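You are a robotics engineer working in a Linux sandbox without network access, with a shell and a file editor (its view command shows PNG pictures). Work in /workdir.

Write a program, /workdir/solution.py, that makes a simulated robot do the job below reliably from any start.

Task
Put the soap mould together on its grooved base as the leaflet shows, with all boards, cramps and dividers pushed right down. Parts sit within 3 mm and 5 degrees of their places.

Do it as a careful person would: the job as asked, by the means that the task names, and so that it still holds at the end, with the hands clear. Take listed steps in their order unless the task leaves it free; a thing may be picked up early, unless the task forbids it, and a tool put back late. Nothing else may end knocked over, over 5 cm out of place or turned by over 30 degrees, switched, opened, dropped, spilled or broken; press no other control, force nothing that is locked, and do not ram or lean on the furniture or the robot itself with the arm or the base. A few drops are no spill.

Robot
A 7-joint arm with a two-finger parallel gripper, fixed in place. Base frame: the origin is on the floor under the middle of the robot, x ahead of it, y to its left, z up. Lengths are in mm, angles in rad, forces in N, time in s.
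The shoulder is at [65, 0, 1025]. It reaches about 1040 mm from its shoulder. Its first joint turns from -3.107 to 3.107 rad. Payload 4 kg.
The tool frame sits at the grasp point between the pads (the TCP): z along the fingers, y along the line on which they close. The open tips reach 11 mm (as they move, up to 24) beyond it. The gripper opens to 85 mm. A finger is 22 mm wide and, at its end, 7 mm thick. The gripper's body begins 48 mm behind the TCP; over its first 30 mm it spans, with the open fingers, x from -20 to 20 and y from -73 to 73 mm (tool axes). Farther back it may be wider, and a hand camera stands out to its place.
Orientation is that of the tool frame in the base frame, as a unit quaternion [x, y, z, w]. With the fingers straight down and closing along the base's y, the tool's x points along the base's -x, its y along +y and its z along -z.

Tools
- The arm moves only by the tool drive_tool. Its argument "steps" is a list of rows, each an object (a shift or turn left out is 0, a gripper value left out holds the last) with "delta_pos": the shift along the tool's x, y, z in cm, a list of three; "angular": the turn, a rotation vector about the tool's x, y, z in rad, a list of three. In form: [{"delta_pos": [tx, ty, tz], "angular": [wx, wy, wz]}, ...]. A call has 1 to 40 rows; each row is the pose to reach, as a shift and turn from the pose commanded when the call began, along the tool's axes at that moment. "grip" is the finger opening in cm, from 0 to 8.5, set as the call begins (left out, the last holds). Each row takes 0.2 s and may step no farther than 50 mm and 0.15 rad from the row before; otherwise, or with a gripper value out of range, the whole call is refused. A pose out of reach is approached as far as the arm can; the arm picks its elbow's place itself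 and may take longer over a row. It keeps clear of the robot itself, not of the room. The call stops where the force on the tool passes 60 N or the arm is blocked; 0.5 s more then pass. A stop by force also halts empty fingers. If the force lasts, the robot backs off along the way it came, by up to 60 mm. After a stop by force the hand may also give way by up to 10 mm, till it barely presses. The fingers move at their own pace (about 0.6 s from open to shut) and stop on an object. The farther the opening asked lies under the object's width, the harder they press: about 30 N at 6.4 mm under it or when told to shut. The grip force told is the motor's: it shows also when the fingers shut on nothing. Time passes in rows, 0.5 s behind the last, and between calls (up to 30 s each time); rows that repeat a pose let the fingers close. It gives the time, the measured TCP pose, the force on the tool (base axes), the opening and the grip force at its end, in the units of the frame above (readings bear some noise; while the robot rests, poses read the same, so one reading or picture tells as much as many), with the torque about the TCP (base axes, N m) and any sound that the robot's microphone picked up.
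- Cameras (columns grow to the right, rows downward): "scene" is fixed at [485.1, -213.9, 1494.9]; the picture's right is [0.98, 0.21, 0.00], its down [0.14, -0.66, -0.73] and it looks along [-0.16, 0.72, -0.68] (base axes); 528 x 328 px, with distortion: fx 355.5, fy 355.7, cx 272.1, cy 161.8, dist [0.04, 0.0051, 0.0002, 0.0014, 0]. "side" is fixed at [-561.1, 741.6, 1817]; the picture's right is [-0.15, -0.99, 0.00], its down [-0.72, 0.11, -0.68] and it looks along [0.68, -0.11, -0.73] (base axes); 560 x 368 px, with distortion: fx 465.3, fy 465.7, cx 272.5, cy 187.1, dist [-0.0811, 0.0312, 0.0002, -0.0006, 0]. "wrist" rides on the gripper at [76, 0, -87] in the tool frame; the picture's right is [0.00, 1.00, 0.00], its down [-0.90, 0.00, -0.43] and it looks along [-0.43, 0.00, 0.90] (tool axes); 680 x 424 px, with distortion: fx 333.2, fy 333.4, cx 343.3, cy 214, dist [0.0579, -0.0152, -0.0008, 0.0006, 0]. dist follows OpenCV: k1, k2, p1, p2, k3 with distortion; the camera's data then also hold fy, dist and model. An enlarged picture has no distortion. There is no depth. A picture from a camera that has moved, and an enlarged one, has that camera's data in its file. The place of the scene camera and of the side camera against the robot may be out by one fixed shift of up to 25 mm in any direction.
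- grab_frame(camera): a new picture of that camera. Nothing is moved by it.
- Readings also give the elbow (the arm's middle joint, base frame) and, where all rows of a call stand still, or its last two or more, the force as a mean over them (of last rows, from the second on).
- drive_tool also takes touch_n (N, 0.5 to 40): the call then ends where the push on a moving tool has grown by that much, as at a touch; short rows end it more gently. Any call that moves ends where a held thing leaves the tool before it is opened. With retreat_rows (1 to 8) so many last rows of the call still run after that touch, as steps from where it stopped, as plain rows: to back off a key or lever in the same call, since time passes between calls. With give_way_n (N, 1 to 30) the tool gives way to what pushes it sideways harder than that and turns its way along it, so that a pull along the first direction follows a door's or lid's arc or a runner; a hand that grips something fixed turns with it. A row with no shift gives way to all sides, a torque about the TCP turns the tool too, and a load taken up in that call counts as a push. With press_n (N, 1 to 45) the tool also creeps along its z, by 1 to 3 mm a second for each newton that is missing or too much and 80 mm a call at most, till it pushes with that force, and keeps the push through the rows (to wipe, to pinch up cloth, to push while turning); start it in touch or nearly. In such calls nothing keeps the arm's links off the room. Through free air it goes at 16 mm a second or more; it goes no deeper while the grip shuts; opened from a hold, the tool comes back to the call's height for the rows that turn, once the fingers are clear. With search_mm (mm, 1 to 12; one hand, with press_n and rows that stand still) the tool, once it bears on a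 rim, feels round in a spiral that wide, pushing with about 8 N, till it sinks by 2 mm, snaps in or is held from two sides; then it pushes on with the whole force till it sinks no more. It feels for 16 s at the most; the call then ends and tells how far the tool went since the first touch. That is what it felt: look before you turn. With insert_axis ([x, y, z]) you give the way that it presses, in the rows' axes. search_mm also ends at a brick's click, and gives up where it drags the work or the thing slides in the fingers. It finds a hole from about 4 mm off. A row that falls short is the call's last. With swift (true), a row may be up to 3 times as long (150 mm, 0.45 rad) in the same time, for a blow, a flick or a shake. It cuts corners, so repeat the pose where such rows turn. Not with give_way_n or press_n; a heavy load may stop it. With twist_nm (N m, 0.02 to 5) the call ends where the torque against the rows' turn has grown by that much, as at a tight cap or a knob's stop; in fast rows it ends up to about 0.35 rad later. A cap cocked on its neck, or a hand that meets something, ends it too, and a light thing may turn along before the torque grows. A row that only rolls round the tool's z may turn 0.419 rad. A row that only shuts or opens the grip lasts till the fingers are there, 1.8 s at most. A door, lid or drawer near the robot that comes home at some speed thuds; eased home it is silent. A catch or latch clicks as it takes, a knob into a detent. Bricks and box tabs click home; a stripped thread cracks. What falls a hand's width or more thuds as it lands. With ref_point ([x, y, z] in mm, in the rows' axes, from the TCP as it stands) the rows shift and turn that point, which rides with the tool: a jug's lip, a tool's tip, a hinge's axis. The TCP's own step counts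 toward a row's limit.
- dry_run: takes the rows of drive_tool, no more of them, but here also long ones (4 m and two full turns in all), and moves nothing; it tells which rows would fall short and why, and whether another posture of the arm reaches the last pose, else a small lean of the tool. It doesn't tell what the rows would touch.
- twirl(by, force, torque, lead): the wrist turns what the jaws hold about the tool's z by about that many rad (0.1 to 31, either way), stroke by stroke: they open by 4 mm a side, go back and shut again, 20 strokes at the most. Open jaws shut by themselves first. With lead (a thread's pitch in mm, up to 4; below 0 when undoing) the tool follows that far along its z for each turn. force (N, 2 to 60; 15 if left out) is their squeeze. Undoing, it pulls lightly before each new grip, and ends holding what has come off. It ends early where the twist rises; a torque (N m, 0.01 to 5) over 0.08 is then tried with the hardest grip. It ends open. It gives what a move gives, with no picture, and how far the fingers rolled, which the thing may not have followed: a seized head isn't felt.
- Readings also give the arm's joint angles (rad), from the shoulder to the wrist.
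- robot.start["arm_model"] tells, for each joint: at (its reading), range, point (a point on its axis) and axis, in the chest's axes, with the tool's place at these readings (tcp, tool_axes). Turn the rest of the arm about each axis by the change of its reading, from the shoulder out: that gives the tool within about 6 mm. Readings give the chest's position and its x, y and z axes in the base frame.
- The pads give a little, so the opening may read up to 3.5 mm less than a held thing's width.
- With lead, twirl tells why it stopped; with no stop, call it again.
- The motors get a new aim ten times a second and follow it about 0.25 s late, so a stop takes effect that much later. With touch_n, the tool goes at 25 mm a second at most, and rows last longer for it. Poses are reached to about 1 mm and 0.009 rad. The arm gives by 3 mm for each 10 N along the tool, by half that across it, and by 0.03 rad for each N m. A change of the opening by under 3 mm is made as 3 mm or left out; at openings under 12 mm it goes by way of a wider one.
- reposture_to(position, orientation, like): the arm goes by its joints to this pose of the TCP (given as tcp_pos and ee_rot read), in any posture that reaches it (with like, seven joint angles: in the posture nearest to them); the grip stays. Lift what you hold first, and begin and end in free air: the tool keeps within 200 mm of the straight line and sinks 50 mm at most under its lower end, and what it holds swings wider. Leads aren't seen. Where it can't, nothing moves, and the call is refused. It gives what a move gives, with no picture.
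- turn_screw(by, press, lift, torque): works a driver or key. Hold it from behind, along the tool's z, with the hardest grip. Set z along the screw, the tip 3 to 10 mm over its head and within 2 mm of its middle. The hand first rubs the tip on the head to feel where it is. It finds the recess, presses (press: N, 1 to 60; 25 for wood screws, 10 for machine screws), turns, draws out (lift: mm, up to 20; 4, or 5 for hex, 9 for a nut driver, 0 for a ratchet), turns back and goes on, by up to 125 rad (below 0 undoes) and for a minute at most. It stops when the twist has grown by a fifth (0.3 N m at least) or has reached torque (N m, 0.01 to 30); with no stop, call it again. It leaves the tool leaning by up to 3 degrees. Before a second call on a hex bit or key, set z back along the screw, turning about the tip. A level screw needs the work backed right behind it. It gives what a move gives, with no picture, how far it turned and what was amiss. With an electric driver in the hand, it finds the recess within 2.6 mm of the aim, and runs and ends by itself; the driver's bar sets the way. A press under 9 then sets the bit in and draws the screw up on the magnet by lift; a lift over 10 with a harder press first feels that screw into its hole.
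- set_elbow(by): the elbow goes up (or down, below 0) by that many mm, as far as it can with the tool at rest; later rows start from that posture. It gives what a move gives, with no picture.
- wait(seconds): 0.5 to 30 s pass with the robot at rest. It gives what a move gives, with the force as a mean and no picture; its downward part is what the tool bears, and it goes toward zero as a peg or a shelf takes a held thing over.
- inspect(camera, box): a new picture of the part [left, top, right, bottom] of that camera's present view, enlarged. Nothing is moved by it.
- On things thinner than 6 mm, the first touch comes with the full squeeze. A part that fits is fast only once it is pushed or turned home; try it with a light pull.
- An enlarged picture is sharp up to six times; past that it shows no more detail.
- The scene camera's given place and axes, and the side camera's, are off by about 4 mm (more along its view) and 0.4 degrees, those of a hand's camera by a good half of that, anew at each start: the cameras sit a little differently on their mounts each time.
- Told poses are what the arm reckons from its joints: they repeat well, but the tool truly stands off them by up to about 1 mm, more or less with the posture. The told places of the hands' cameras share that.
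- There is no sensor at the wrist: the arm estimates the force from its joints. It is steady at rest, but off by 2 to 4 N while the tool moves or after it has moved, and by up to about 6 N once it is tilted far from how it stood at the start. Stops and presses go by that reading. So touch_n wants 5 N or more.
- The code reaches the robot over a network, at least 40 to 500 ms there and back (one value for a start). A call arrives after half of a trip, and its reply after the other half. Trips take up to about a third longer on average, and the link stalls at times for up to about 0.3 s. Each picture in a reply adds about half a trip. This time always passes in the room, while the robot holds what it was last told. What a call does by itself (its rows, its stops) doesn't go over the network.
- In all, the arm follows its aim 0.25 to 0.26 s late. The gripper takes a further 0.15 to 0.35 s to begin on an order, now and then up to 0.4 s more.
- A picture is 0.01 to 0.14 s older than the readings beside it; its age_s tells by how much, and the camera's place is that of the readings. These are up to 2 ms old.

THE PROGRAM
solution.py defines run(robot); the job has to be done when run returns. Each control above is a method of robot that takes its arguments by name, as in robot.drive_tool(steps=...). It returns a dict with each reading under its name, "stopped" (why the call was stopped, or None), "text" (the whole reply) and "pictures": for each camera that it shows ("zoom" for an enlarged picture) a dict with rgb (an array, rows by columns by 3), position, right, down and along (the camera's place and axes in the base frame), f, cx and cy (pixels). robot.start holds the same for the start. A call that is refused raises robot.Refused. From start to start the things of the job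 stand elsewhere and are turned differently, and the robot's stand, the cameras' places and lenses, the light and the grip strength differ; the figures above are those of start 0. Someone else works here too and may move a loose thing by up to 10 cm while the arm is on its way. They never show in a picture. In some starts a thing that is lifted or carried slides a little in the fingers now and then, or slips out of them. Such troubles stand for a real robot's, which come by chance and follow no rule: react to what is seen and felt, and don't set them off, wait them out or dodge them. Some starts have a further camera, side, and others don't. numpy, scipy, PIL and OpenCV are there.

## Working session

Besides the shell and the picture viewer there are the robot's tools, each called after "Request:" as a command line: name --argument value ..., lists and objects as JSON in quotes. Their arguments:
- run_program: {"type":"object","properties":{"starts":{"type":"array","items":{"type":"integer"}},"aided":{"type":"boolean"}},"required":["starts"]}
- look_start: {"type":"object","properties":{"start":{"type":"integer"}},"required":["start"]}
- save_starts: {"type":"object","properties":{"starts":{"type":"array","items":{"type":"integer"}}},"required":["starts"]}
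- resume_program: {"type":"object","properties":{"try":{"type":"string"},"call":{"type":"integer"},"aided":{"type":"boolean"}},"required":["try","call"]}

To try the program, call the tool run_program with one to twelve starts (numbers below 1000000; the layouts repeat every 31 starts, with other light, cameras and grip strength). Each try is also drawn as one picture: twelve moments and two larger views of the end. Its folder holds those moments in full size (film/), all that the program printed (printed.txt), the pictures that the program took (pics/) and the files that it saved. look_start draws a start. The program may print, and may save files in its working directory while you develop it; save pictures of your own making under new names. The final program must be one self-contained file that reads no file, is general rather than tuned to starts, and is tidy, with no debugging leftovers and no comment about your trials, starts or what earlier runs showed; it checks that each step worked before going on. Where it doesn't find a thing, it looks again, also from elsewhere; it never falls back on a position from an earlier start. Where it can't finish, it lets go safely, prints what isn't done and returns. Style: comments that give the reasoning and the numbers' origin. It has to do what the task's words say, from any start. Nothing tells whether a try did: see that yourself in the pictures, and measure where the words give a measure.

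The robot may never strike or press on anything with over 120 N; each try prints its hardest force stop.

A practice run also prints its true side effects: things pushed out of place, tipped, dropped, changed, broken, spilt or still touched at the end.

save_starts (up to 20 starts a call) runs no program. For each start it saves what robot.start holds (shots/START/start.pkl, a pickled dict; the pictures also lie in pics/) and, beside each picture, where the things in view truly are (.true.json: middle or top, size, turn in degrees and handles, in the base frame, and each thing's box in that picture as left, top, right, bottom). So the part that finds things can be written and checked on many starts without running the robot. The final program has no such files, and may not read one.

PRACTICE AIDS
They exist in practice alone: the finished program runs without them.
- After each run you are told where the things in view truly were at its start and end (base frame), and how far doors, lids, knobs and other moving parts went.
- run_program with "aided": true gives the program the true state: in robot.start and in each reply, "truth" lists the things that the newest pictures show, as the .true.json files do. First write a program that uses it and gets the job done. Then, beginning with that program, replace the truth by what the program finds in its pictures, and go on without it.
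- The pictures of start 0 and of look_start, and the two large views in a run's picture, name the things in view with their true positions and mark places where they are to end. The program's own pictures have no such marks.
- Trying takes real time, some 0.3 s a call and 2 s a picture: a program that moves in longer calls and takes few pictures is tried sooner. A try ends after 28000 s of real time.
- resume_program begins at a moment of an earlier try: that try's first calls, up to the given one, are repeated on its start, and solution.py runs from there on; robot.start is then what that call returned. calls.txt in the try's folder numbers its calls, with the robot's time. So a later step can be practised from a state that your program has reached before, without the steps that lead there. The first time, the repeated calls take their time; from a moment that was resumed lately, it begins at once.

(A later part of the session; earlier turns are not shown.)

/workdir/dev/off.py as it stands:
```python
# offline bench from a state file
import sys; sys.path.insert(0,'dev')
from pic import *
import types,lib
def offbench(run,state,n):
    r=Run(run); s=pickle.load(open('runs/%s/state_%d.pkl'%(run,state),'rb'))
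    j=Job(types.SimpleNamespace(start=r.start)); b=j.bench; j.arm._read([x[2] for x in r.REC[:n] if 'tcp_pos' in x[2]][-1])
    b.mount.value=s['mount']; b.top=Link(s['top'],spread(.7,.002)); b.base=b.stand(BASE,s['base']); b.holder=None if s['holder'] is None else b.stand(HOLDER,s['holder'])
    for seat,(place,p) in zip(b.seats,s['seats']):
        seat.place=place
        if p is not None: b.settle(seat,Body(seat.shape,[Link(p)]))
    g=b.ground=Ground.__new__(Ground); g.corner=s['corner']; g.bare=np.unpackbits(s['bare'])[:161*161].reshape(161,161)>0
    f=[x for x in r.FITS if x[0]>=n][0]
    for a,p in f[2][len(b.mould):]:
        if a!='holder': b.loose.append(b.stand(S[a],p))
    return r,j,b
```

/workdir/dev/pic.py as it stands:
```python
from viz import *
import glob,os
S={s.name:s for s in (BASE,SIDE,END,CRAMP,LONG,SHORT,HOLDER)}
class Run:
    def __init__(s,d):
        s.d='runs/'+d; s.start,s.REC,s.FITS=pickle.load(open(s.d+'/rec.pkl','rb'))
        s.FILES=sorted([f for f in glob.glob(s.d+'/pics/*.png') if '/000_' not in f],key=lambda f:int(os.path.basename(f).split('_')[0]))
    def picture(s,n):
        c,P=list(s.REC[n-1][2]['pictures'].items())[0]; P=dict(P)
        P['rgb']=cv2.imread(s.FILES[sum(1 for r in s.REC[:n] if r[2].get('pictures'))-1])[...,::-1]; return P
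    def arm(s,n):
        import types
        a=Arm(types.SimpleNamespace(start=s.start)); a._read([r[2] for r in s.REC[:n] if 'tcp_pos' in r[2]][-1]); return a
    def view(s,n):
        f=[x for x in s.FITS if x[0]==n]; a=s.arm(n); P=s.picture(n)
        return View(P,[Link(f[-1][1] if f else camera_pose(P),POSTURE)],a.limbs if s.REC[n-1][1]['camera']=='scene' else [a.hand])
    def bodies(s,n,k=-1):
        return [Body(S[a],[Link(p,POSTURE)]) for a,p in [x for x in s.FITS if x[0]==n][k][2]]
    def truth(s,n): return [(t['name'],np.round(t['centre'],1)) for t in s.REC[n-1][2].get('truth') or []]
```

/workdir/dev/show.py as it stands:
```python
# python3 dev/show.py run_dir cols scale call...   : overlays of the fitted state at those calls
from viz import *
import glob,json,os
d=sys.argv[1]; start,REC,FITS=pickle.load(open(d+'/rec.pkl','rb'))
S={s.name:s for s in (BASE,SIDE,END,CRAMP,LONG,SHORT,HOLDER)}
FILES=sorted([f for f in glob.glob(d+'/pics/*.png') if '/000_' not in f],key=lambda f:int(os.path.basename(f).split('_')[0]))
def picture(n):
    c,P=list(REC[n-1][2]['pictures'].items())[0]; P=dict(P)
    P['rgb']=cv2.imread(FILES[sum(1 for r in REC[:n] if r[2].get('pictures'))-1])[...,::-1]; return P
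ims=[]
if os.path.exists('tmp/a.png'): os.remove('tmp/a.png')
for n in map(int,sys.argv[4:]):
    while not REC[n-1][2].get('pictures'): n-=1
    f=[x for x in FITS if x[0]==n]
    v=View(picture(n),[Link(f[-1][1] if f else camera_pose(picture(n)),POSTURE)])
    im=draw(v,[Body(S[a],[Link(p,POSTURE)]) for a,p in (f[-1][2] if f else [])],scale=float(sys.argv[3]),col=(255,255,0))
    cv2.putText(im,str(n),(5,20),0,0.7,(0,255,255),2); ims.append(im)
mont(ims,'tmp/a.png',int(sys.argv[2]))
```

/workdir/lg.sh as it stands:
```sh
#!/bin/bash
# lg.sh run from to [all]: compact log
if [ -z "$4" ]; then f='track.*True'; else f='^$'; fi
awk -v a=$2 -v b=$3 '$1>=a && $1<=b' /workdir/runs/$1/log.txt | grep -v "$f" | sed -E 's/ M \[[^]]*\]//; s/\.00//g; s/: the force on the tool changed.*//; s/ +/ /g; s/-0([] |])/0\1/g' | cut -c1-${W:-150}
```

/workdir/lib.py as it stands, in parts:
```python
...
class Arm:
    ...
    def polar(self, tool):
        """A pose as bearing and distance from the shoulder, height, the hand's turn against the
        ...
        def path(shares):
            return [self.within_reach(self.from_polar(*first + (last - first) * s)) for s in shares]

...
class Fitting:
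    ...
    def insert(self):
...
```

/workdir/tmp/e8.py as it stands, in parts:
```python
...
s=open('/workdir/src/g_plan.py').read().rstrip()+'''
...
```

Request:
run_program --starts '[10,17,22,24,25,27,28,29]' --aided true

```text
start 10: the program ran to its end; ended at 1998 s after 885 calls; force stops 0; side effects: none; picture: runs/038_start10/film.png
truly, at the start (base frame, mm): grooved mould base middle [425.0, 427.0, 756.0], turned -49.0 degrees; long mould side middle [234.0, 537.0, 776.0], turned 46.0 degrees; short mould end middle [104.0, 583.0, 773.0], turned -167.0 degrees; dark wooden cramp middle [381.0, 217.0, 767.0], turned 44.0 degrees; long mould side middle [193.0, 548.0, 776.0], turned 46.0 degrees; short mould end middle [166.0, 719.0, 773.0], turned -148.0 degrees; dark wooden cramp middle [247.0, 277.0, 767.0], turned 51.0 degrees; long white divider middle [574.0, 226.0, 788.0], turned 45.0 degrees; short white divider middle [606.0, 194.0, 788.0], turned -45.0 degrees; short white divider middle [638.0, 162.0, 788.0], turned -45.0 degrees; short white divider middle [669.0, 130.0, 788.0], turned -45.0 degrees
truly, at the end (base frame, mm): grooved mould base middle [425.0, 428.0, 756.0], turned -49.0 degrees; long mould side middle [234.0, 537.0, 776.0], turned 46.0 degrees; short mould end middle [104.0, 583.0, 773.0], turned -167.0 degrees; dark wooden cramp middle [381.0, 217.0, 767.0], turned 44.0 degrees; long mould side middle [331.0, 335.0, 752.0], turned -50.0 degrees; short mould end middle [166.0, 719.0, 773.0], turned -148.0 degrees; dark wooden cramp middle [247.0, 277.0, 767.0], turned 51.0 degrees; long white divider middle [574.0, 226.0, 788.0], turned 45.0 degrees; short white divider middle [606.0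, 194.0, 788.0], turned -45.0 degrees; short white divider middle [638.0, 162.0, 788.0], turned -45.0 degrees; short white divider middle [669.0, 130.0, 788.0], turned -45.0 degrees; divider holder middle [622.0, 178.0, 760.0], turned -45.0 degrees; leaflet middle [545.0, 680.0, 878.0], turned -52.0 degrees
The mould is not finished: the fingers met something beside the long side. Parts not in place: long side, long side, short end, short end, cramp, cramp, long divider, short divider, short divider, short divider.
real 1801 s ['39:DROP ng side 0.84', '69:arm falls short', '88:fingers met something beside long side', '121:fingers met something beside long side', '124:arm falls short', '154:fingers met something beside long side', '201:fingers met something beside long side', '249:fingers met something beside long side', '252:arm falls short', '282:fingers met something beside long side', '315:fingers met something beside long side', '345:arm falls short', '364:fingers met something beside long side', '398:fingers met something beside long side', '423:drag', '457:arm falls short', '476:fingers met something beside long side', '515:drag', '558:drag', '592:arm falls short', '611:fingers met something beside long side', "614:row 10: arm was blocked (arm near robot'", '639:drag', '682:drag', '733:fingers met something beside long side', '736:arm falls short', '765:drag', '823:fingers met something beside long side', '872:fingers met something beside long side']

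start 17: the program ran to its end; ended at 886 s after 576 calls; force stops 0; side effects: none; picture: runs/038_start17/film.png
truly, at the start (base frame, mm): grooved mould base middle [612.0, 78.0, 744.0], turned -93.0 degrees; long mould side middle [601.0, 297.0, 764.0], turned -5.0 degrees; short mould end middle [479.0, 452.0, 761.0], turned 88.0 degrees; dark wooden cramp middle [483.0, 60.0, 755.0], turned 5.0 degrees; long mould side middle [615.0, 370.0, 764.0], turned 2.0 degrees; short mould end middle [627.0, 491.0, 761.0], turned -53.0 degrees; dark wooden cramp middle [417.0, 171.0, 755.0], turned 14.0 degrees; long white divider middle [535.0, -186.0, 776.0], turned 6.0 degrees; short white divider middle [540.0, -231.0, 776.0], turned -84.0 degrees; short white divider middle [545.0, -276.0, 776.0], turned -84.0 degrees; short white divider middle [549.0, -321.0, 776.0], turned -84.0 degrees; divider holder middle [542.0, -254.0, 748.0], turned -84.0 degrees
truly, at the end (base frame, mm): grooved mould base middle [612.0, 78.0, 744.0], turned -92.0 degrees; long mould side middle [674.0, 76.0, 779.0], turned 87.0 degrees; short mould end middle [606.0, -45.0, 783.0], turned 88.0 degrees; dark wooden cramp middle [483.0, 60.0, 755.0], turned 5.0 degrees; long mould side middle [550.0, 80.0, 779.0], turned -93.0 degrees; short mould end middle [617.0, 201.0, 783.0], turned -92.0 degrees; dark wooden cramp middle [417.0, 171.0, 755.0], turned 14.0 degrees; long white divider middle [535.0, -186.0, 776.0], turned 6.0 degrees; short white divider middle [540.0, -231.0, 776.0], turned -84.0 degrees; short white divider middle [545.0, -276.0, 776.0], turned -84.0 degrees; short white divider middle [549.0, -321.0, 776.0], turned -84.0 degrees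; divider holder middle [542.0, -254.0, 748.0], turned -84.0 degrees
real 857 s ['39:DROP ng side 0.84', '72:fingers met something beside long side', '105:fingers met something beside long side', '138:fingers met something beside long side', '172:fingers met something beside long side', '205:fingers met something beside long side', '238:fingers met something beside long side', '271:fingers met something beside long side', '296:drag', '338:down0', '364:down2', '448:ng side@15', '461:ng side@15', '521:DROP ort end 0.46']

start 22: the program ran to its end; ended at 589 s after 390 calls; force stops 0; side effects: none; picture: runs/038_start22/film.png
truly, at the start (base frame, mm): grooved mould base middle [417.0, 486.0, 743.0], turned -36.0 degrees; long mould side middle [220.0, 615.0, 763.0], turned 50.0 degrees; short mould end middle [67.0, 619.0, 760.0], turned -1.0 degrees; dark wooden cramp middle [438.0, 285.0, 754.0], turned 57.0 degrees; long mould side middle [209.0, 662.0, 763.0], turned 52.0 degrees; short mould end middle [118.0, 729.0, 760.0], turned -142.0 degrees; dark wooden cramp middle [278.0, 382.0, 754.0], turned -139.0 degrees; long white divider middle [678.0, 348.0, 775.0], turned 33.0 degrees; short white divider middle [702.0, 310.0, 775.0], turned -57.0 degrees; short white divider middle [726.0, 272.0, 775.0], turned -57.0 degrees; short white divider middle [751.0, 234.0, 775.0], turned -57.0 degrees; divider holder middle [714.0, 291.0, 747.0], turned -57.0 degrees
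truly, at the end (base frame, mm): grooved mould base middle [417.0, 486.0, 743.0], turned -36.0 degrees; long mould side middle [381.0, 437.0, 778.0], turned -36.0 degrees; short mould end middle [317.0, 559.0, 782.0], turned -36.0 degrees; dark wooden cramp middle [438.0, 285.0, 754.0], turned 57.0 degrees; long mould side middle [453.0, 537.0, 778.0], turned 144.0 degrees; short mould end middle [517.0, 416.0, 782.0], turned 144.0 degrees; dark wooden cramp middle [278.0, 382.0, 754.0], turned -139.0 degrees; long white divider middle [678.0, 348.0, 775.0], turned 33.0 degrees; short white divider middle [702.0, 310.0, 775.0], turned -57.0 degrees; short white divider middle [726.0, 272.0, 775.0], turned -57.0 degrees; short white divider middle [751.0, 234.0, 775.0], turned -57.0 degrees; divider holder middle [714.0, 291.0, 747.0], turned -57.0 degrees
real 614 s ['39:DROP ng side 0.68', '145:DROP ort end 0.63', '183:down1', '209:down0', '236:down2', '237:row 12: held thing left tool; commanded ', '276:down0', '303:down2']

start 24: the program ran to its end; ended at 1217 s after 692 calls; force stops 0; side effects: none; picture: runs/038_start24/film.png
truly, at the start (base frame, mm): grooved mould base middle [593.0, 86.0, 759.0], turned -88.0 degrees; long mould side middle [633.0, 298.0, 780.0], turned 0.0 degrees; short mould end middle [412.0, 515.0, 776.0], turned 58.0 degrees; dark wooden cramp middle [424.0, -58.0, 770.0], turned -33.0 degrees; long mould side middle [517.0, 358.0, 780.0], turned 4.0 degrees; short mould end middle [526.0, 503.0, 776.0], turned 44.0 degrees; dark wooden cramp middle [436.0, 224.0, 770.0], turned 6.0 degrees; long white divider middle [519.0, -186.0, 791.0], turned -11.0 degrees; short white divider middle [510.0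, -230.0, 791.0], turned -101.0 degrees; short white divider middle [501.0, -274.0, 791.0], turned -101.0 degrees; short white divider middle [493.0, -318.0, 791.0], turned -101.0 degrees; divider holder middle [506.0, -252.0, 763.0], turned -101.0 degrees
truly, at the end (base frame, mm): grooved mould base middle [593.0, 86.0, 759.0], turned -88.0 degrees; long mould side middle [660.0, 88.0, 795.0], turned 92.0 degrees; short mould end middle [412.0, 515.0, 776.0], turned 58.0 degrees; dark wooden cramp middle [416.0, -58.0, 771.0], turned -27.0 degrees; long mould side middle [526.0, 84.0, 795.0], turned -88.0 degrees; short mould end middle [601.0, -89.0, 792.0], turned -156.0 degrees; dark wooden cramp middle [436.0, 224.0, 770.0], turned 6.0 degrees; long white divider middle [519.0, -186.0, 791.0], turned -11.0 degrees; short white divider middle [510.0, -230.0, 791.0], turned -101.0 degrees; short white divider middle [501.0, -274.0, 791.0], turned -101.0 degrees; short white divider middle [493.0, -318.0, 791.0], turned -101.0 degrees; leaflet middle [814.0, 360.0, 881.0], turned -101.0 degrees
The mould is not finished: the base is not to be seen. Parts not in place: short end, short end, cramp, cramp, long divider, short divider, short divider, short divider.
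real 1203 s ['39:DROP ng side 0.88', '78:down0', '105:down2', '109:long side has shifted in fingers', '110:down2', '113:long side has shifted in fingers', '115:long side has shifted in fingers', '204:DROP ort end 0.82', '255:base is no longer where it was', '288:base is not to be seen', '319:base is not to be seen', '369:base is no longer where it was', '401:base is not to be seen', '432:base is not to be seen', '463:base is not to be seen', '494:base is not to be seen', '544:base is no longer where it was', '577:base is not to be seen', '608:base is not to be seen', '658:base is no longer where it was', '690:base is not to be seen']

start 25: the program ran to its end; ended at 406 s after 299 calls; force stops 0; side effects: none; picture: runs/038_start25/film.png
truly, at the start (base frame, mm): grooved mould base middle [416.0, 463.0, 756.0], turned -39.0 degrees; long mould side middle [258.0, 603.0, 776.0], turned 48.0 degrees; short mould end middle [90.0, 681.0, 772.0], turned 56.0 degrees; dark wooden cramp middle [410.0, 276.0, 767.0], turned 52.0 degrees; long mould side middle [199.0, 601.0, 776.0], turned 51.0 degrees; short mould end middle [204.0, 759.0, 772.0], turned -37.0 degrees; dark wooden cramp middle [217.0, 376.0, 767.0], turned 58.0 degrees; long white divider middle [569.0, 246.0, 788.0], turned 64.0 degrees; short white divider middle [610.0, 226.0, 788.0], turned -26.0 degrees; short white divider middle [650.0, 206.0, 788.0], turned -26.0 degrees; short white divider middle [690.0, 186.0, 788.0], turned -26.0 degrees
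truly, at the end (base frame, mm): grooved mould base middle [416.0, 463.0, 756.0], turned -39.0 degrees; long mould side middle [377.0, 414.0, 791.0], turned -39.0 degrees; short mould end middle [320.0, 539.0, 794.0], turned -38.0 degrees; dark wooden cramp middle [410.0, 276.0, 767.0], turned 52.0 degrees; long mould side middle [454.0, 511.0, 791.0], turned 141.0 degrees; short mould end middle [512.0, 386.0, 794.0], turned 142.0 degrees; dark wooden cramp middle [217.0, 376.0, 767.0], turned 58.0 degrees; long white divider middle [569.0, 246.0, 788.0], turned 64.0 degrees; short white divider middle [610.0, 226.0, 788.0], turned -26.0 degrees; short white divider middle [650.0, 206.0, 788.0], turned -26.0 degrees; short white divider middle [690.0, 186.0, 788.0], turned -26.0 degrees; divider holder middle [630.0, 216.0, 760.0], turned -26.0 degrees
real 430 s ['38:DROP ng side 0.55', '76:down0', '103:down2', '202:DROP ort end 0.23']

start 27: the program ran to its end; ended at 612 s after 400 calls; force stops 0; side effects: none; picture: runs/038_start27/film.png
truly, at the start (base frame, mm): grooved mould base middle [472.0, 495.0, 750.0], turned -41.0 degrees; long mould side middle [260.0, 623.0, 770.0], turned 47.0 degrees; short mould end middle [46.0, 598.0, 766.0], turned 55.0 degrees; dark wooden cramp middle [466.0, 262.0, 761.0], turned -139.0 degrees; long mould side middle [208.0, 630.0, 770.0], turned 45.0 degrees; short mould end middle [144.0, 718.0, 766.0], turned -57.0 degrees; dark wooden cramp middle [288.0, 438.0, 761.0], turned 12.0 degrees; long white divider middle [647.0, 302.0, 782.0], turned 69.0 degrees; short white divider middle [689.0, 286.0, 782.0], turned -21.0 degrees; short white divider middle [731.0, 270.0, 782.0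], turned -21.0 degrees; short white divider middle [773.0, 254.0, 782.0], turned -21.0 degrees
truly, at the end (base frame, mm): grooved mould base middle [472.0, 495.0, 750.0], turned -41.0 degrees; long mould side middle [513.0, 542.0, 785.0], turned 139.0 degrees; short mould end middle [380.0, 577.0, 788.0], turned -41.0 degrees; dark wooden cramp middle [466.0, 262.0, 761.0], turned -139.0 degrees; long mould side middle [431.0, 449.0, 785.0], turned -41.0 degrees; short mould end middle [564.0, 414.0, 788.0], turned 138.0 degrees; dark wooden cramp middle [288.0, 438.0, 761.0], turned 12.0 degrees; long white divider middle [647.0, 302.0, 782.0], turned 69.0 degrees; short white divider middle [689.0, 286.0, 782.0], turned -21.0 degrees; short white divider middle [731.0, 270.0, 782.0], turned -21.0 degrees; short white divider middle [773.0, 254.0, 782.0], turned -21.0 degrees; divider holder middle [710.0, 278.0, 754.0], turned -21.0 degrees; leaflet middle [654.0, 676.0, 872.0], turned -48.0 degrees
real 637 s ['53:DROP ng side 0.53', '92:down0', '119:down2', '238:DROP ort end 0.62', '276:down0', '302:down2', '329:row 9: held thing left tool; commanded p']

start 28: the program ran to its end; ended at 703 s after 427 calls; force stops 0; side effects: none; picture: runs/038_start28/film.png
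truly, at the start (base frame, mm): grooved mould base middle [430.0, 532.0, 743.0], turned -51.0 degrees; long mould side middle [240.0, 657.0, 763.0], turned 42.0 degrees; short mould end middle [139.0, 689.0, 759.0], turned -46.0 degrees; dark wooden cramp middle [319.0, 383.0, 754.0], turned 7.0 degrees; long mould side middle [157.0, 656.0, 763.0], turned 42.0 degrees; short mould end middle [116.0, 794.0, 759.0], turned -8.0 degrees; dark wooden cramp middle [190.0, 497.0, 754.0], turned 159.0 degrees; long white divider middle [565.0, 309.0, 775.0], turned 63.0 degrees; short white divider middle [605.0, 289.0, 775.0], turned -27.0 degrees; short white divider middle [645.0, 269.0, 775.0], turned -27.0 degrees; short white divider middle [685.0, 248.0, 775.0], turned -27.0 degrees; divider holder middle [625.0, 279.0, 747.0], turned -27.0 degrees
truly, at the end (base frame, mm): grooved mould base middle [430.0, 532.0, 743.0], turned -51.0 degrees; long mould side middle [382.0, 493.0, 778.0], turned -51.0 degrees; short mould end middle [352.0, 627.0, 781.0], turned -50.0 degrees; dark wooden cramp middle [319.0, 383.0, 754.0], turned 7.0 degrees; long mould side middle [478.0, 572.0, 778.0], turned 129.0 degrees; short mould end middle [508.0, 438.0, 781.0], turned 130.0 degrees; dark wooden cramp middle [190.0, 497.0, 754.0], turned 159.0 degrees; long white divider middle [565.0, 309.0, 775.0], turned 63.0 degrees; short white divider middle [605.0, 289.0, 775.0], turned -27.0 degrees; short white divider middle [645.0, 269.0, 775.0], turned -27.0 degrees; short white divider middle [685.0, 248.0, 775.0], turned -27.0 degrees; divider holder middle [625.0, 279.0, 747.0], turned -27.0 degrees; leaflet middle [624.0, 688.0, 865.0], turned -43.0 degrees
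real 720 s ['39:DROP ng side 0.35', '65:drag', '94:drag', '161:a long side is not to be found', '200:down0', '226:down2', '296:DROP ort end 0.81', '363:row 7: held thing left tool; commanded p']

start 29: the program ran to its end; ended at 641 s after 417 calls; force stops 0; side effects: none; picture: runs/038_start29/film.png
truly, at the start (base frame, mm): grooved mould base middle [434.0, 493.0, 756.0], turned -37.0 degrees; long mould side middle [223.0, 616.0, 776.0], turned 46.0 degrees; short mould end middle [60.0, 652.0, 773.0], turned -163.0 degrees; dark wooden cramp middle [358.0, 265.0, 767.0], turned 49.0 degrees; long mould side middle [216.0, 665.0, 776.0], turned 47.0 degrees; short mould end middle [118.0, 705.0, 773.0], turned 67.0 degrees; dark wooden cramp middle [249.0, 462.0, 767.0], turned 46.0 degrees; long white divider middle [571.0, 286.0, 788.0], turned 41.0 degrees; short white divider middle [600.0, 252.0, 788.0], turned -49.0 degrees; short white divider middle [630.0, 218.0, 788.0], turned -49.0 degrees; short white divider middle [660.0, 184.0, 788.0], turned -49.0 degrees; divider holder middle [615.0, 235.0, 760.0], turned -49.0 degrees
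truly, at the end (base frame, mm): grooved mould base middle [434.0, 493.0, 756.0], turned -37.0 degrees; long mould side middle [472.0, 543.0, 791.0], turned 143.0 degrees; short mould end middle [335.0, 567.0, 795.0], turned -37.0 degrees; dark wooden cramp middle [358.0, 265.0, 767.0], turned 49.0 degrees; long mould side middle [397.0, 444.0, 791.0], turned -37.0 degrees; short mould end middle [533.0, 420.0, 795.0], turned 143.0 degrees; dark wooden cramp middle [249.0, 462.0, 767.0], turned 46.0 degrees; long white divider middle [571.0, 286.0, 788.0], turned 41.0 degrees; short white divider middle [600.0, 252.0, 788.0], turned -49.0 degrees; short white divider middle [630.0, 218.0, 788.0], turned -49.0 degrees; short white divider middle [660.0, 184.0, 788.0], turned -49.0 degrees; divider holder middle [615.0, 235.0, 760.0], turned -49.0 degrees
real 668 s ['65:DROP ng side 0.27', '127:row 7: held thing left tool; commanded p', '172:down0', '199:down2', '259:DROP ort end 0.69', '310:down1', '336:down0', '362:down2']
```

```bash
cd /workdir && W=190 ./lg.sh 038_start17 55 300 | grep "PICK\|EXAM\|touch_n\|DRAG" | head -24; W=190 ./lg.sh 038_start10 55 900 | grep "PICK\|EXAM\|DRAG" | head -40 | cut -c1-130; python3 dev/show.py runs/038_start17 2 0.75 70 71; cp tmp/a.png tmp/b.png;  python3 dev/show.py runs/038_start10 2 0.75 86 87; cp tmp/a.png tmp/c.png; python3 dev/show.py runs/038_start24 2 0.75 254 255; python3 - <<'E'
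import cv2,numpy as np
ims=[cv2.imread('tmp/%s.png'%c) for c in 'bca']; w=max(i.shape[1] for i in ims)
cv2.imwrite('tmp/a.png',np.vstack([np.pad(i,((0,0),(0,w-i.shape[1]),(0,0))) for i in ims]))
E
```

```text
 64 121.2 EXAMINE long side True [733.9 68.9 739.7] up [-0. 1. -0.01] miss [ 0.13104876 -0.88874054 0.2936677 ]
 64 121.2 PICK long side [702.9 70.4 740.1] x 0.0 pitch 0.78 depth 11000000000001 roll 0
 72 136.5 drive [-0.67 0.26 26.91|-3 4 -4]x7 {'touch_n': 10.0} F [-1.3 -2.2 2.1] w 73.6 stopped in row 4
 97 176.6 EXAMINE long side True [733.9 69.1 739.8] up [-0. 1. -0.02] miss [ 0.14960362 -1.07751555 0.21320637]
 97 176.6 PICK long side [702.9 70.6 740.3] x -39.99999999999999 pitch -0.78 depth 11000000000001 roll 0
 105 192.0 drive [-0.14 0.01 26.44|0 -2 -3]x7 {'touch_n': 10.0} F [-0.5 -1.9 2.6] w 73.2 stopped in row 4
 130 235.3 EXAMINE long side True [733.9 68.9 739.8] up [-0. 1. -0.01] miss [ 0.10319461 -0.90218181 0.21449246]
 130 235.3 PICK long side [702.9 70.4 740.0] x 200000000000018 pitch -0.78 depth 11000000000001 roll 0
 138 251.3 drive [0.72 -0.02 25.85|3 -2 -4]x7 {'touch_n': 10.0} F [1.7 -2.1 2.3] w 73.2 stopped in row 5
 164 297.6 EXAMINE long side True [733.8 68.6 740.1] up [ 0. 1. -0.01] miss [ 0.19018505 -0.57337214 -0.13921971]
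 164 297.6 PICK long side [702.8 70.1 740.5] x -60.0 pitch 0.78 depth 11000000000001 roll 0
 172 313.4 drive [-0.89 0.23 26.79|-3 -6 -2]x7 {'touch_n': 10.0} F [-1.4 -2.2 3.1] w 73.2 stopped in row 4
 197 354.3 EXAMINE long side True [733.8 68.8 740.2] up [-0. 1. -0.02] miss [ 0.16853961 -0.78454031 -0.2008667 ]
 197 354.3 PICK long side [702.9 70.3 740.7] x 400000000000014 pitch 0.78 depth 11000000000001 roll 0
 205 370.1 drive [0.11 0.12 26.63|1 2 0]x7 {'touch_n': 10.0} F [0.2 -2.3 3.5] w 73.6 stopped in row 5
 230 411.8 EXAMINE long side True [733.8 68.9 739.8] up [-0. 1. -0.01] miss [ 0.213328 -0.87277702 0.22734192]
 230 411.8 PICK long side [702.8 70.4 740.2] x 80.0 pitch -0.78 depth 11000000000001 roll 0
 238 427.6 drive [-0.62 0.17 26.64|-2 0 2]x7 {'touch_n': 10.0} F [-1.0 -1.0 3.0] w 73.6 stopped in row 4
 263 469.1 EXAMINE long side True [733.9 68.9 740.0] up [ 0. 1. -0.01] miss [ 0.07983658 -0.88127182 0152327]
 263 469.1 PICK long side [703.0 70.4 740.3] x -100.0 pitch 0.78 depth 11000000000001 roll 0
 271 484.6 drive [-0.08 -0.14 26.27|0 0 0]x7 {'touch_n': 10.0} F [-0.3 -1.7 3.8] w 73.6 stopped in row 4
 296 526.4 EXAMINE long side True [733.9 68.9 739.6] up [-0. 1. -0.02] miss [ 0.07740887 -0.86424988 0.37456076]
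 296 526.4 DRAG [733.9 68.9 739.6] [30.0 -52.0 0.0]
 299 540.2 drive [0 0 60|0 0 0]x30 {'touch_n': 6} F [0.6 -1.4 1.8] w 0.0 stopped in row 22
 80 191.2 EXAMINE long side True [339.8 338.6 752.6] up [-0. 1. 0.] miss [-0.84806558 0.41034666 -0.63272688]
 80 191.2 PICK long side [363.6 358.5 752.5] x 200000000000018 pitch 0.78 depth 11000000000001 roll 0
 113 255.5 EXAMINE long side True [339.9 338.3 752.6] up [-0. 1. 0.01] miss [-0.85310373 0.65748293 -0.64837971]
 113 255.5 PICK long side [363.6 358.3 752.5] x 0.0 pitch -0.78 depth 11000000000001 roll 0
 146 319.2 EXAMINE long side True [339.7 338.5 752.6] up [-0. 1. 0.] miss [-0.72429686 0.47917837 -0.60641423]
 146 319.2 PICK long side [363.4 358.5 752.5] x -39.99999999999999 pitch 0.78 depth 11000000000001 roll 0
 193 430.0 EXAMINE long side True [339.7 338.5 752.5] up [-0. 1. 0.] miss [-0.65338076 0.46100091 -0.49319162]
 193 430.0 PICK long side [363.4 358.5 752.3] x 60000000000001 pitch 0.78 depth 11000000000001 roll 0
 241 543.7 EXAMINE long side True [339.7 338.5 752.8] up [0. 1. 0.] miss [-0.73669782 0.53455523 -0.8318066 ]
 241 543.7 PICK long side [363.5 358.4 752.8] x -80.0 pitch 0.78 depth 11000000000001 roll 0
 274 606.2 EXAMINE long side True [339.5 338.5 752.8] up [0. 1. 0.01] miss [-0.49897726 0.50463105 -0.82941988]
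 274 606.2 PICK long side [363.2 358.4 752.7] x -39.99999999999999 pitch -0.78 depth 11000000000001 roll 0
 307 667.5 EXAMINE long side True [339.9 338.7 752.7] up [-0. 1. 0.] miss [-0.89866532 0.33375727 -0.66041707]
 307 667.5 PICK long side [363.6 358.6 752.6] x 0.0 pitch 0.78 depth 11000000000001 roll 0
 356 785.9 EXAMINE long side True [339.7 338.5 752.6] up [-0. 1. 0.01] miss [-0.73972702 0.50079852 -0.5723627 ]
 356 785.9 PICK long side [363.4 358.5 752.4] x 400000000000014 pitch 0.78 depth 11000000000001 roll 0
 390 853.1 EXAMINE long side True [339.7 338.6 752.7] up [0. 1. 0.] miss [-0.68279957 0.38150519 -0.69683655]
 390 853.1 PICK long side [363.4 358.6 752.6] x 400000000000014 pitch 0.78 depth 11000000000001 roll 0
 423 918.0 EXAMINE long side True [339.8 338.4 752.6] up [-0. 1. 0.] miss [-0.83992746 0.56201274 -0.6090753 ]
 423 918.0 DRAG [339.8 338.4 752.6] [-21.2 21.2 0.0]
 468 1040.3 EXAMINE long side True [320.4 360.5 752.5] up [-0. 1. 0.] miss [-0.37025548 0.46803669 -0.54778853]
 468 1040.3 PICK long side [344.0 380.6 752.5] x 60000000000001 pitch 0.78 depth 11000000000001 roll 0
 515 1150.8 EXAMINE long side True [320.2 360.5 752.7] up [ 0. 1. -0.] miss [-0.22404979 0.51631748 -0.72897943]
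 515 1150.8 DRAG [320.2 360.5 752.7] [15.0 -26.0 0.0]
 558 1258.8 EXAMINE long side True [334.8 335.8 752.9] up [0. 1. 0.] miss [-0.83332867 0.20657857 -0.88575378]
 558 1258.8 DRAG [334.8 335.8 752.9] [-15.0 26.0 0.0]
 603 1378.3 EXAMINE long side True [319.4 361.4 752.7] up [0. 1. 0.] miss [-0.35772221 -0.39312553 -0.66882004]
 603 1378.3 PICK long side [342.9 381.5 752.7] x -60.0 pitch 0.78 depth 11000000000001 roll 0
 639 1452.5 EXAMINE long side True [319.3 361.4 752.8] up [0. 1. 0.] miss [-0.33457374 -0.44388906 -0.81537681]
 639 1452.5 DRAG [319.3 361.4 752.8] [15.0 -26.0 0.0]
 682 1561.4 EXAMINE long side True [334.4 338.4 752.9] up [0. 1. 0.] miss [-0.37831488 0.63084283 -0.90480049]
 682 1561.4 DRAG [334.4 338.4 752.9] [-21.2 21.2 0.0]
 725 1670.0 EXAMINE long side True [315.9 359.2 752.8] up [0. 1. 0.] miss [ 0.1391828 -0.18880578 -0.77665516]
 725 1670.0 PICK long side [339.5 379.3 752.8] x -19.999999999999996 pitch -0.78 depth 11000000000001 roll 0
 758 1732.9 EXAMINE long side True [316.2 359.2 752.7] up [-0. 1. 0.] miss [-0.22617599 -0.17265723 -0.69014329]
 765 1740.6 EXAMINE cramp True [381.0 217.0 767.5] up [0. 0.01 1. ] miss [-0.03985932 -0.01784789 -0.50480384]
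 765 1740.6 DRAG [316.2 359.2 752.7] [15.0 -26.0 0.0]
 808 1853.0 EXAMINE long side True [331.3 334.4 752.7] up [0. 1. 0.] miss [-0.32448888 0.56007877 -0.70671012]
 815 1860.5 EXAMINE cramp True [381.1 216.9 767.7] up [0. 0.01 1. ] miss [-0.08501783 0.13747724 -0.65248147]
 815 1860.5 PICK long side [355.0 354.5 752.6] x 0.0 pitch -0.40 depth 11000000000001 roll 0
```

View /workdir/tmp/a.png

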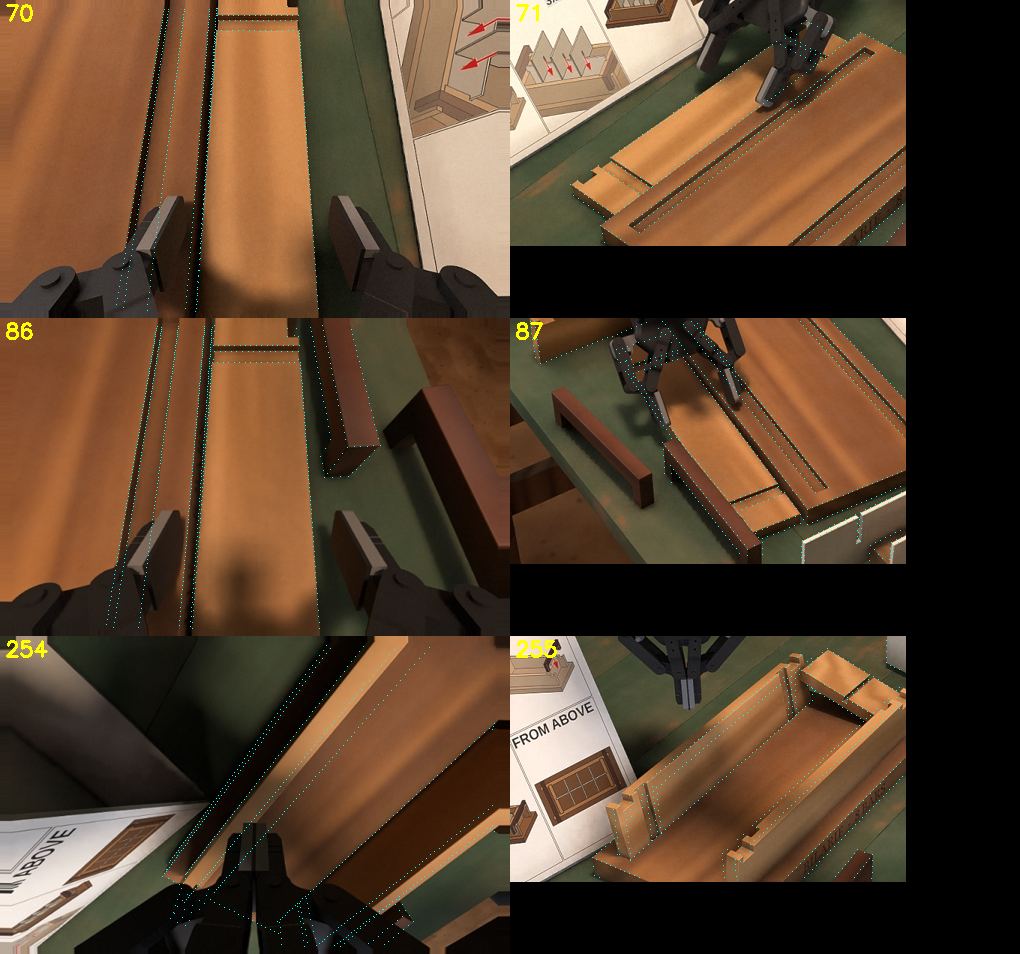

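```bash
cd /workdir && cat > tmp/q.py <<'E'
import sys; sys.path.insert(0,'dev')
from off import *
np.set_printoptions(precision=2,suppress=True,linewidth=200)
for run,ns in (('037_start10',(125,626)),('038_start10',(69,124,252,614))):
    r=Run(run)
    for n in ns:
        a=r.arm(n); p=r.arm(n-1); print(n,p.polar(p.pose),a.polar(a.pose),np.array(a.joints),[l for l in r.REC[n-1][2]['text'].split('\n') if 'reach' in l or 'blocked' in l][0][:200])
E
python3 tmp/q.py; W=170 ./lg.sh 038_start24 100 118 all; W=200 ./lg.sh 038_start28 60 200 | grep "PICK\|EXAM\|DRAG\|TROUB";  python3 dev/show.py runs/038_start24 2 0.75 108 109
```

```text
125 [   2.2   559.9  1075.6     0.      0.      0.44] [   2.11  760.34 1075.2     0.      0.      0.45] [ 1.92  0.96 -0.93  0.52  0.84  1.39 -0.22] out of reach, approached as far as the arm can: row 7 (row 7: the arm would meet the robot's body; short by 9.0 mm and 0.0 rad)
626 [   2.23  559.16 1074.3    -0.      0.      0.45] [   2.14  752.29 1073.7     0.      0.      0.44] [ 1.91  0.94 -0.96  0.6   0.85  1.37 -0.26] out of reach, approached as far as the arm can: row 7 (row 7: the arm would meet the robot's body; short by 15.0 mm and 0.0 rad)
69 [   2.2   560.11 1074.7    -0.     -0.      0.45] [   2.11  759.4  1073.8     0.      0.      0.44] [ 1.92  0.94 -0.87  0.53  0.78  1.38 -0.21] out of reach, approached as far as the arm can: row 7 (row 7: the arm would meet the robot's body; short by 10.0 mm and 0.0 rad)
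124 [   1.01  455.75 1043.7     1.27    0.02   -0.78] [   1.85  421.99 1073.2     0.04    0.      0.4 ] [ 1.07  0.03 -0.76  1.83 -0.01  0.89  0.07] out of reach, approached as far as the arm can: row 13 (row 13: the arm would meet the robot's body; short by 11.0 mm and 0.035 rad)
252 [   1.17  487.16 1044.7    -2.05   -0.01    0.78] [   1.53  455.61 1058.3    -1.05   -0.01    0.61] [ 1.47  0.33 -0.61  1.68  0.83  1.33 -1.85] out of reach, approached as far as the arm can: row 13 (row 13: the arm would meet the robot's body; short by 13.0 mm and 0.105 rad)
614 [   1.2   490.52 1044.1    -2.05   -0.01    0.78] [   1.32  464.78 1056.     -1.27   -0.01    0.65] [ 1.65  0.39 -0.12  1.55  0.7   1.38 -1.91] stopped in row 10: the arm was blocked (arm near the robot's body); the commanded pose is now the measured one
 100 183.6 drive [25.11 0.10 25.48|0 3 1]x9 {'touch_n': 10.0} F [3.5 1.2 0.6] w 25.2 
 102 183.6 track long side False 0.24/38 0.76/16 [0 0 0|0 0 0] top[-0.07 -0.49 -0.11|1 0 0]
 103 186.6 drive [0 0 0|0 0 0]x4 {'grip': 0.0} F [3.5 1.4 1.3] w 14.0 
 105 186.6 track long side held True 0/0 0.80/17 [0.10 0.41 -0.10|1 1 3] 
 105 186.6 track truth-est [0.8 -0.2 -6.3] BAD
 105 186.6 SETDOWN [556.8 -411.2 748.2] up [0.0 0.0 1.0] polar [-0.7 619.5 799.4 -2.3 -0.0 -0.9 0.0]
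 106 195.5 drive [123.91 159.97 -53.52|-579 -618 2072]x39 F [1.2 0.9 -0.6] w 14.0 
 107 198.8 drive [35.10 -0.04 139.99|-1 -614 0]x13 F [0.0 0.5 3.0] w 14.0 
 109 198.8 track long side held False 0/0 0.06/66 [0 0 0|0 0 0] 
 109 198.8 TROUBLE the long side has shifted in the fingers
 109 198.8 CAUGHT Trouble the long side has shifted in the fingers
 110 198.8 SETDOWN [556.8 -411.2 747.2] up [0.0 0.0 1.0] polar [-0.7 619.5 798.5 -2.3 -0.0 -0.9 0.0]
 111 211.2 drive [-0.01 0 0|0 0 0]x35 F [2.2 0.5 0.7] w 14.0 
 113 211.2 track long side held False 0/0 0.06/66 [0 0 0|0 0 0] 
 113 211.2 TROUBLE the long side has shifted in the fingers
 115 211.2 track long side held False 0/0 0.05/66 [0 0 0|0 0 0] 
 115 211.2 TROUBLE the long side has shifted in the fingers
 116 225.6 drive [92.79 -0.11 79.21|0 0 0]x25 {'touch_n': 10.0} F [1.8 0.6 0.2] w 14.0 
 117 228.3 drive [30.42 -0.04 25.97|0 0 0]x27 {'touch_n': 6} F [1.5 -0.2 2.0] w 14.0 stopped in row 10
 65 128.9 EXAMINE long side True [239.7 672.7 739.9] up [ 0.01 -1. 0. ] miss [ 0.33866229 0.2641843 -0.91685164]
 65 128.9 DRAG [239.7 672.7 739.9] [-63.6 -63.6 0.0]
 94 188.7 EXAMINE long side True [176.7 609.1 739.6] up [ 0.01 -1. 0. ] miss [ 0.30290492 -0.06468718 -0.61125131]
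 94 188.7 DRAG [176.7 609.1 739.6] [-15.0 -26.0 0.0]
 124 253.7 EXAMINE long side False [180.2 601.4 739.4] up [-0. -1. -0.] miss [-17.21980855 -16.36297886 -0.44491417]
 124 253.7 PICK long side [157.2 655.6 732.5] x 40 pitch 0 depth 17 roll 0
 161 291.0 TROUBLE a long side is not to be found
 186 333.4 EXAMINE long side True [162.7 584.2 739.5] up [ 0. -1. -0.01] miss [ 0.25359636 0.80890342 -0.53434579]
 186 333.4 PICK long side [184.3 561.9 739.8] x 100.0 pitch -0.78 depth 110000000000004 roll 0
```

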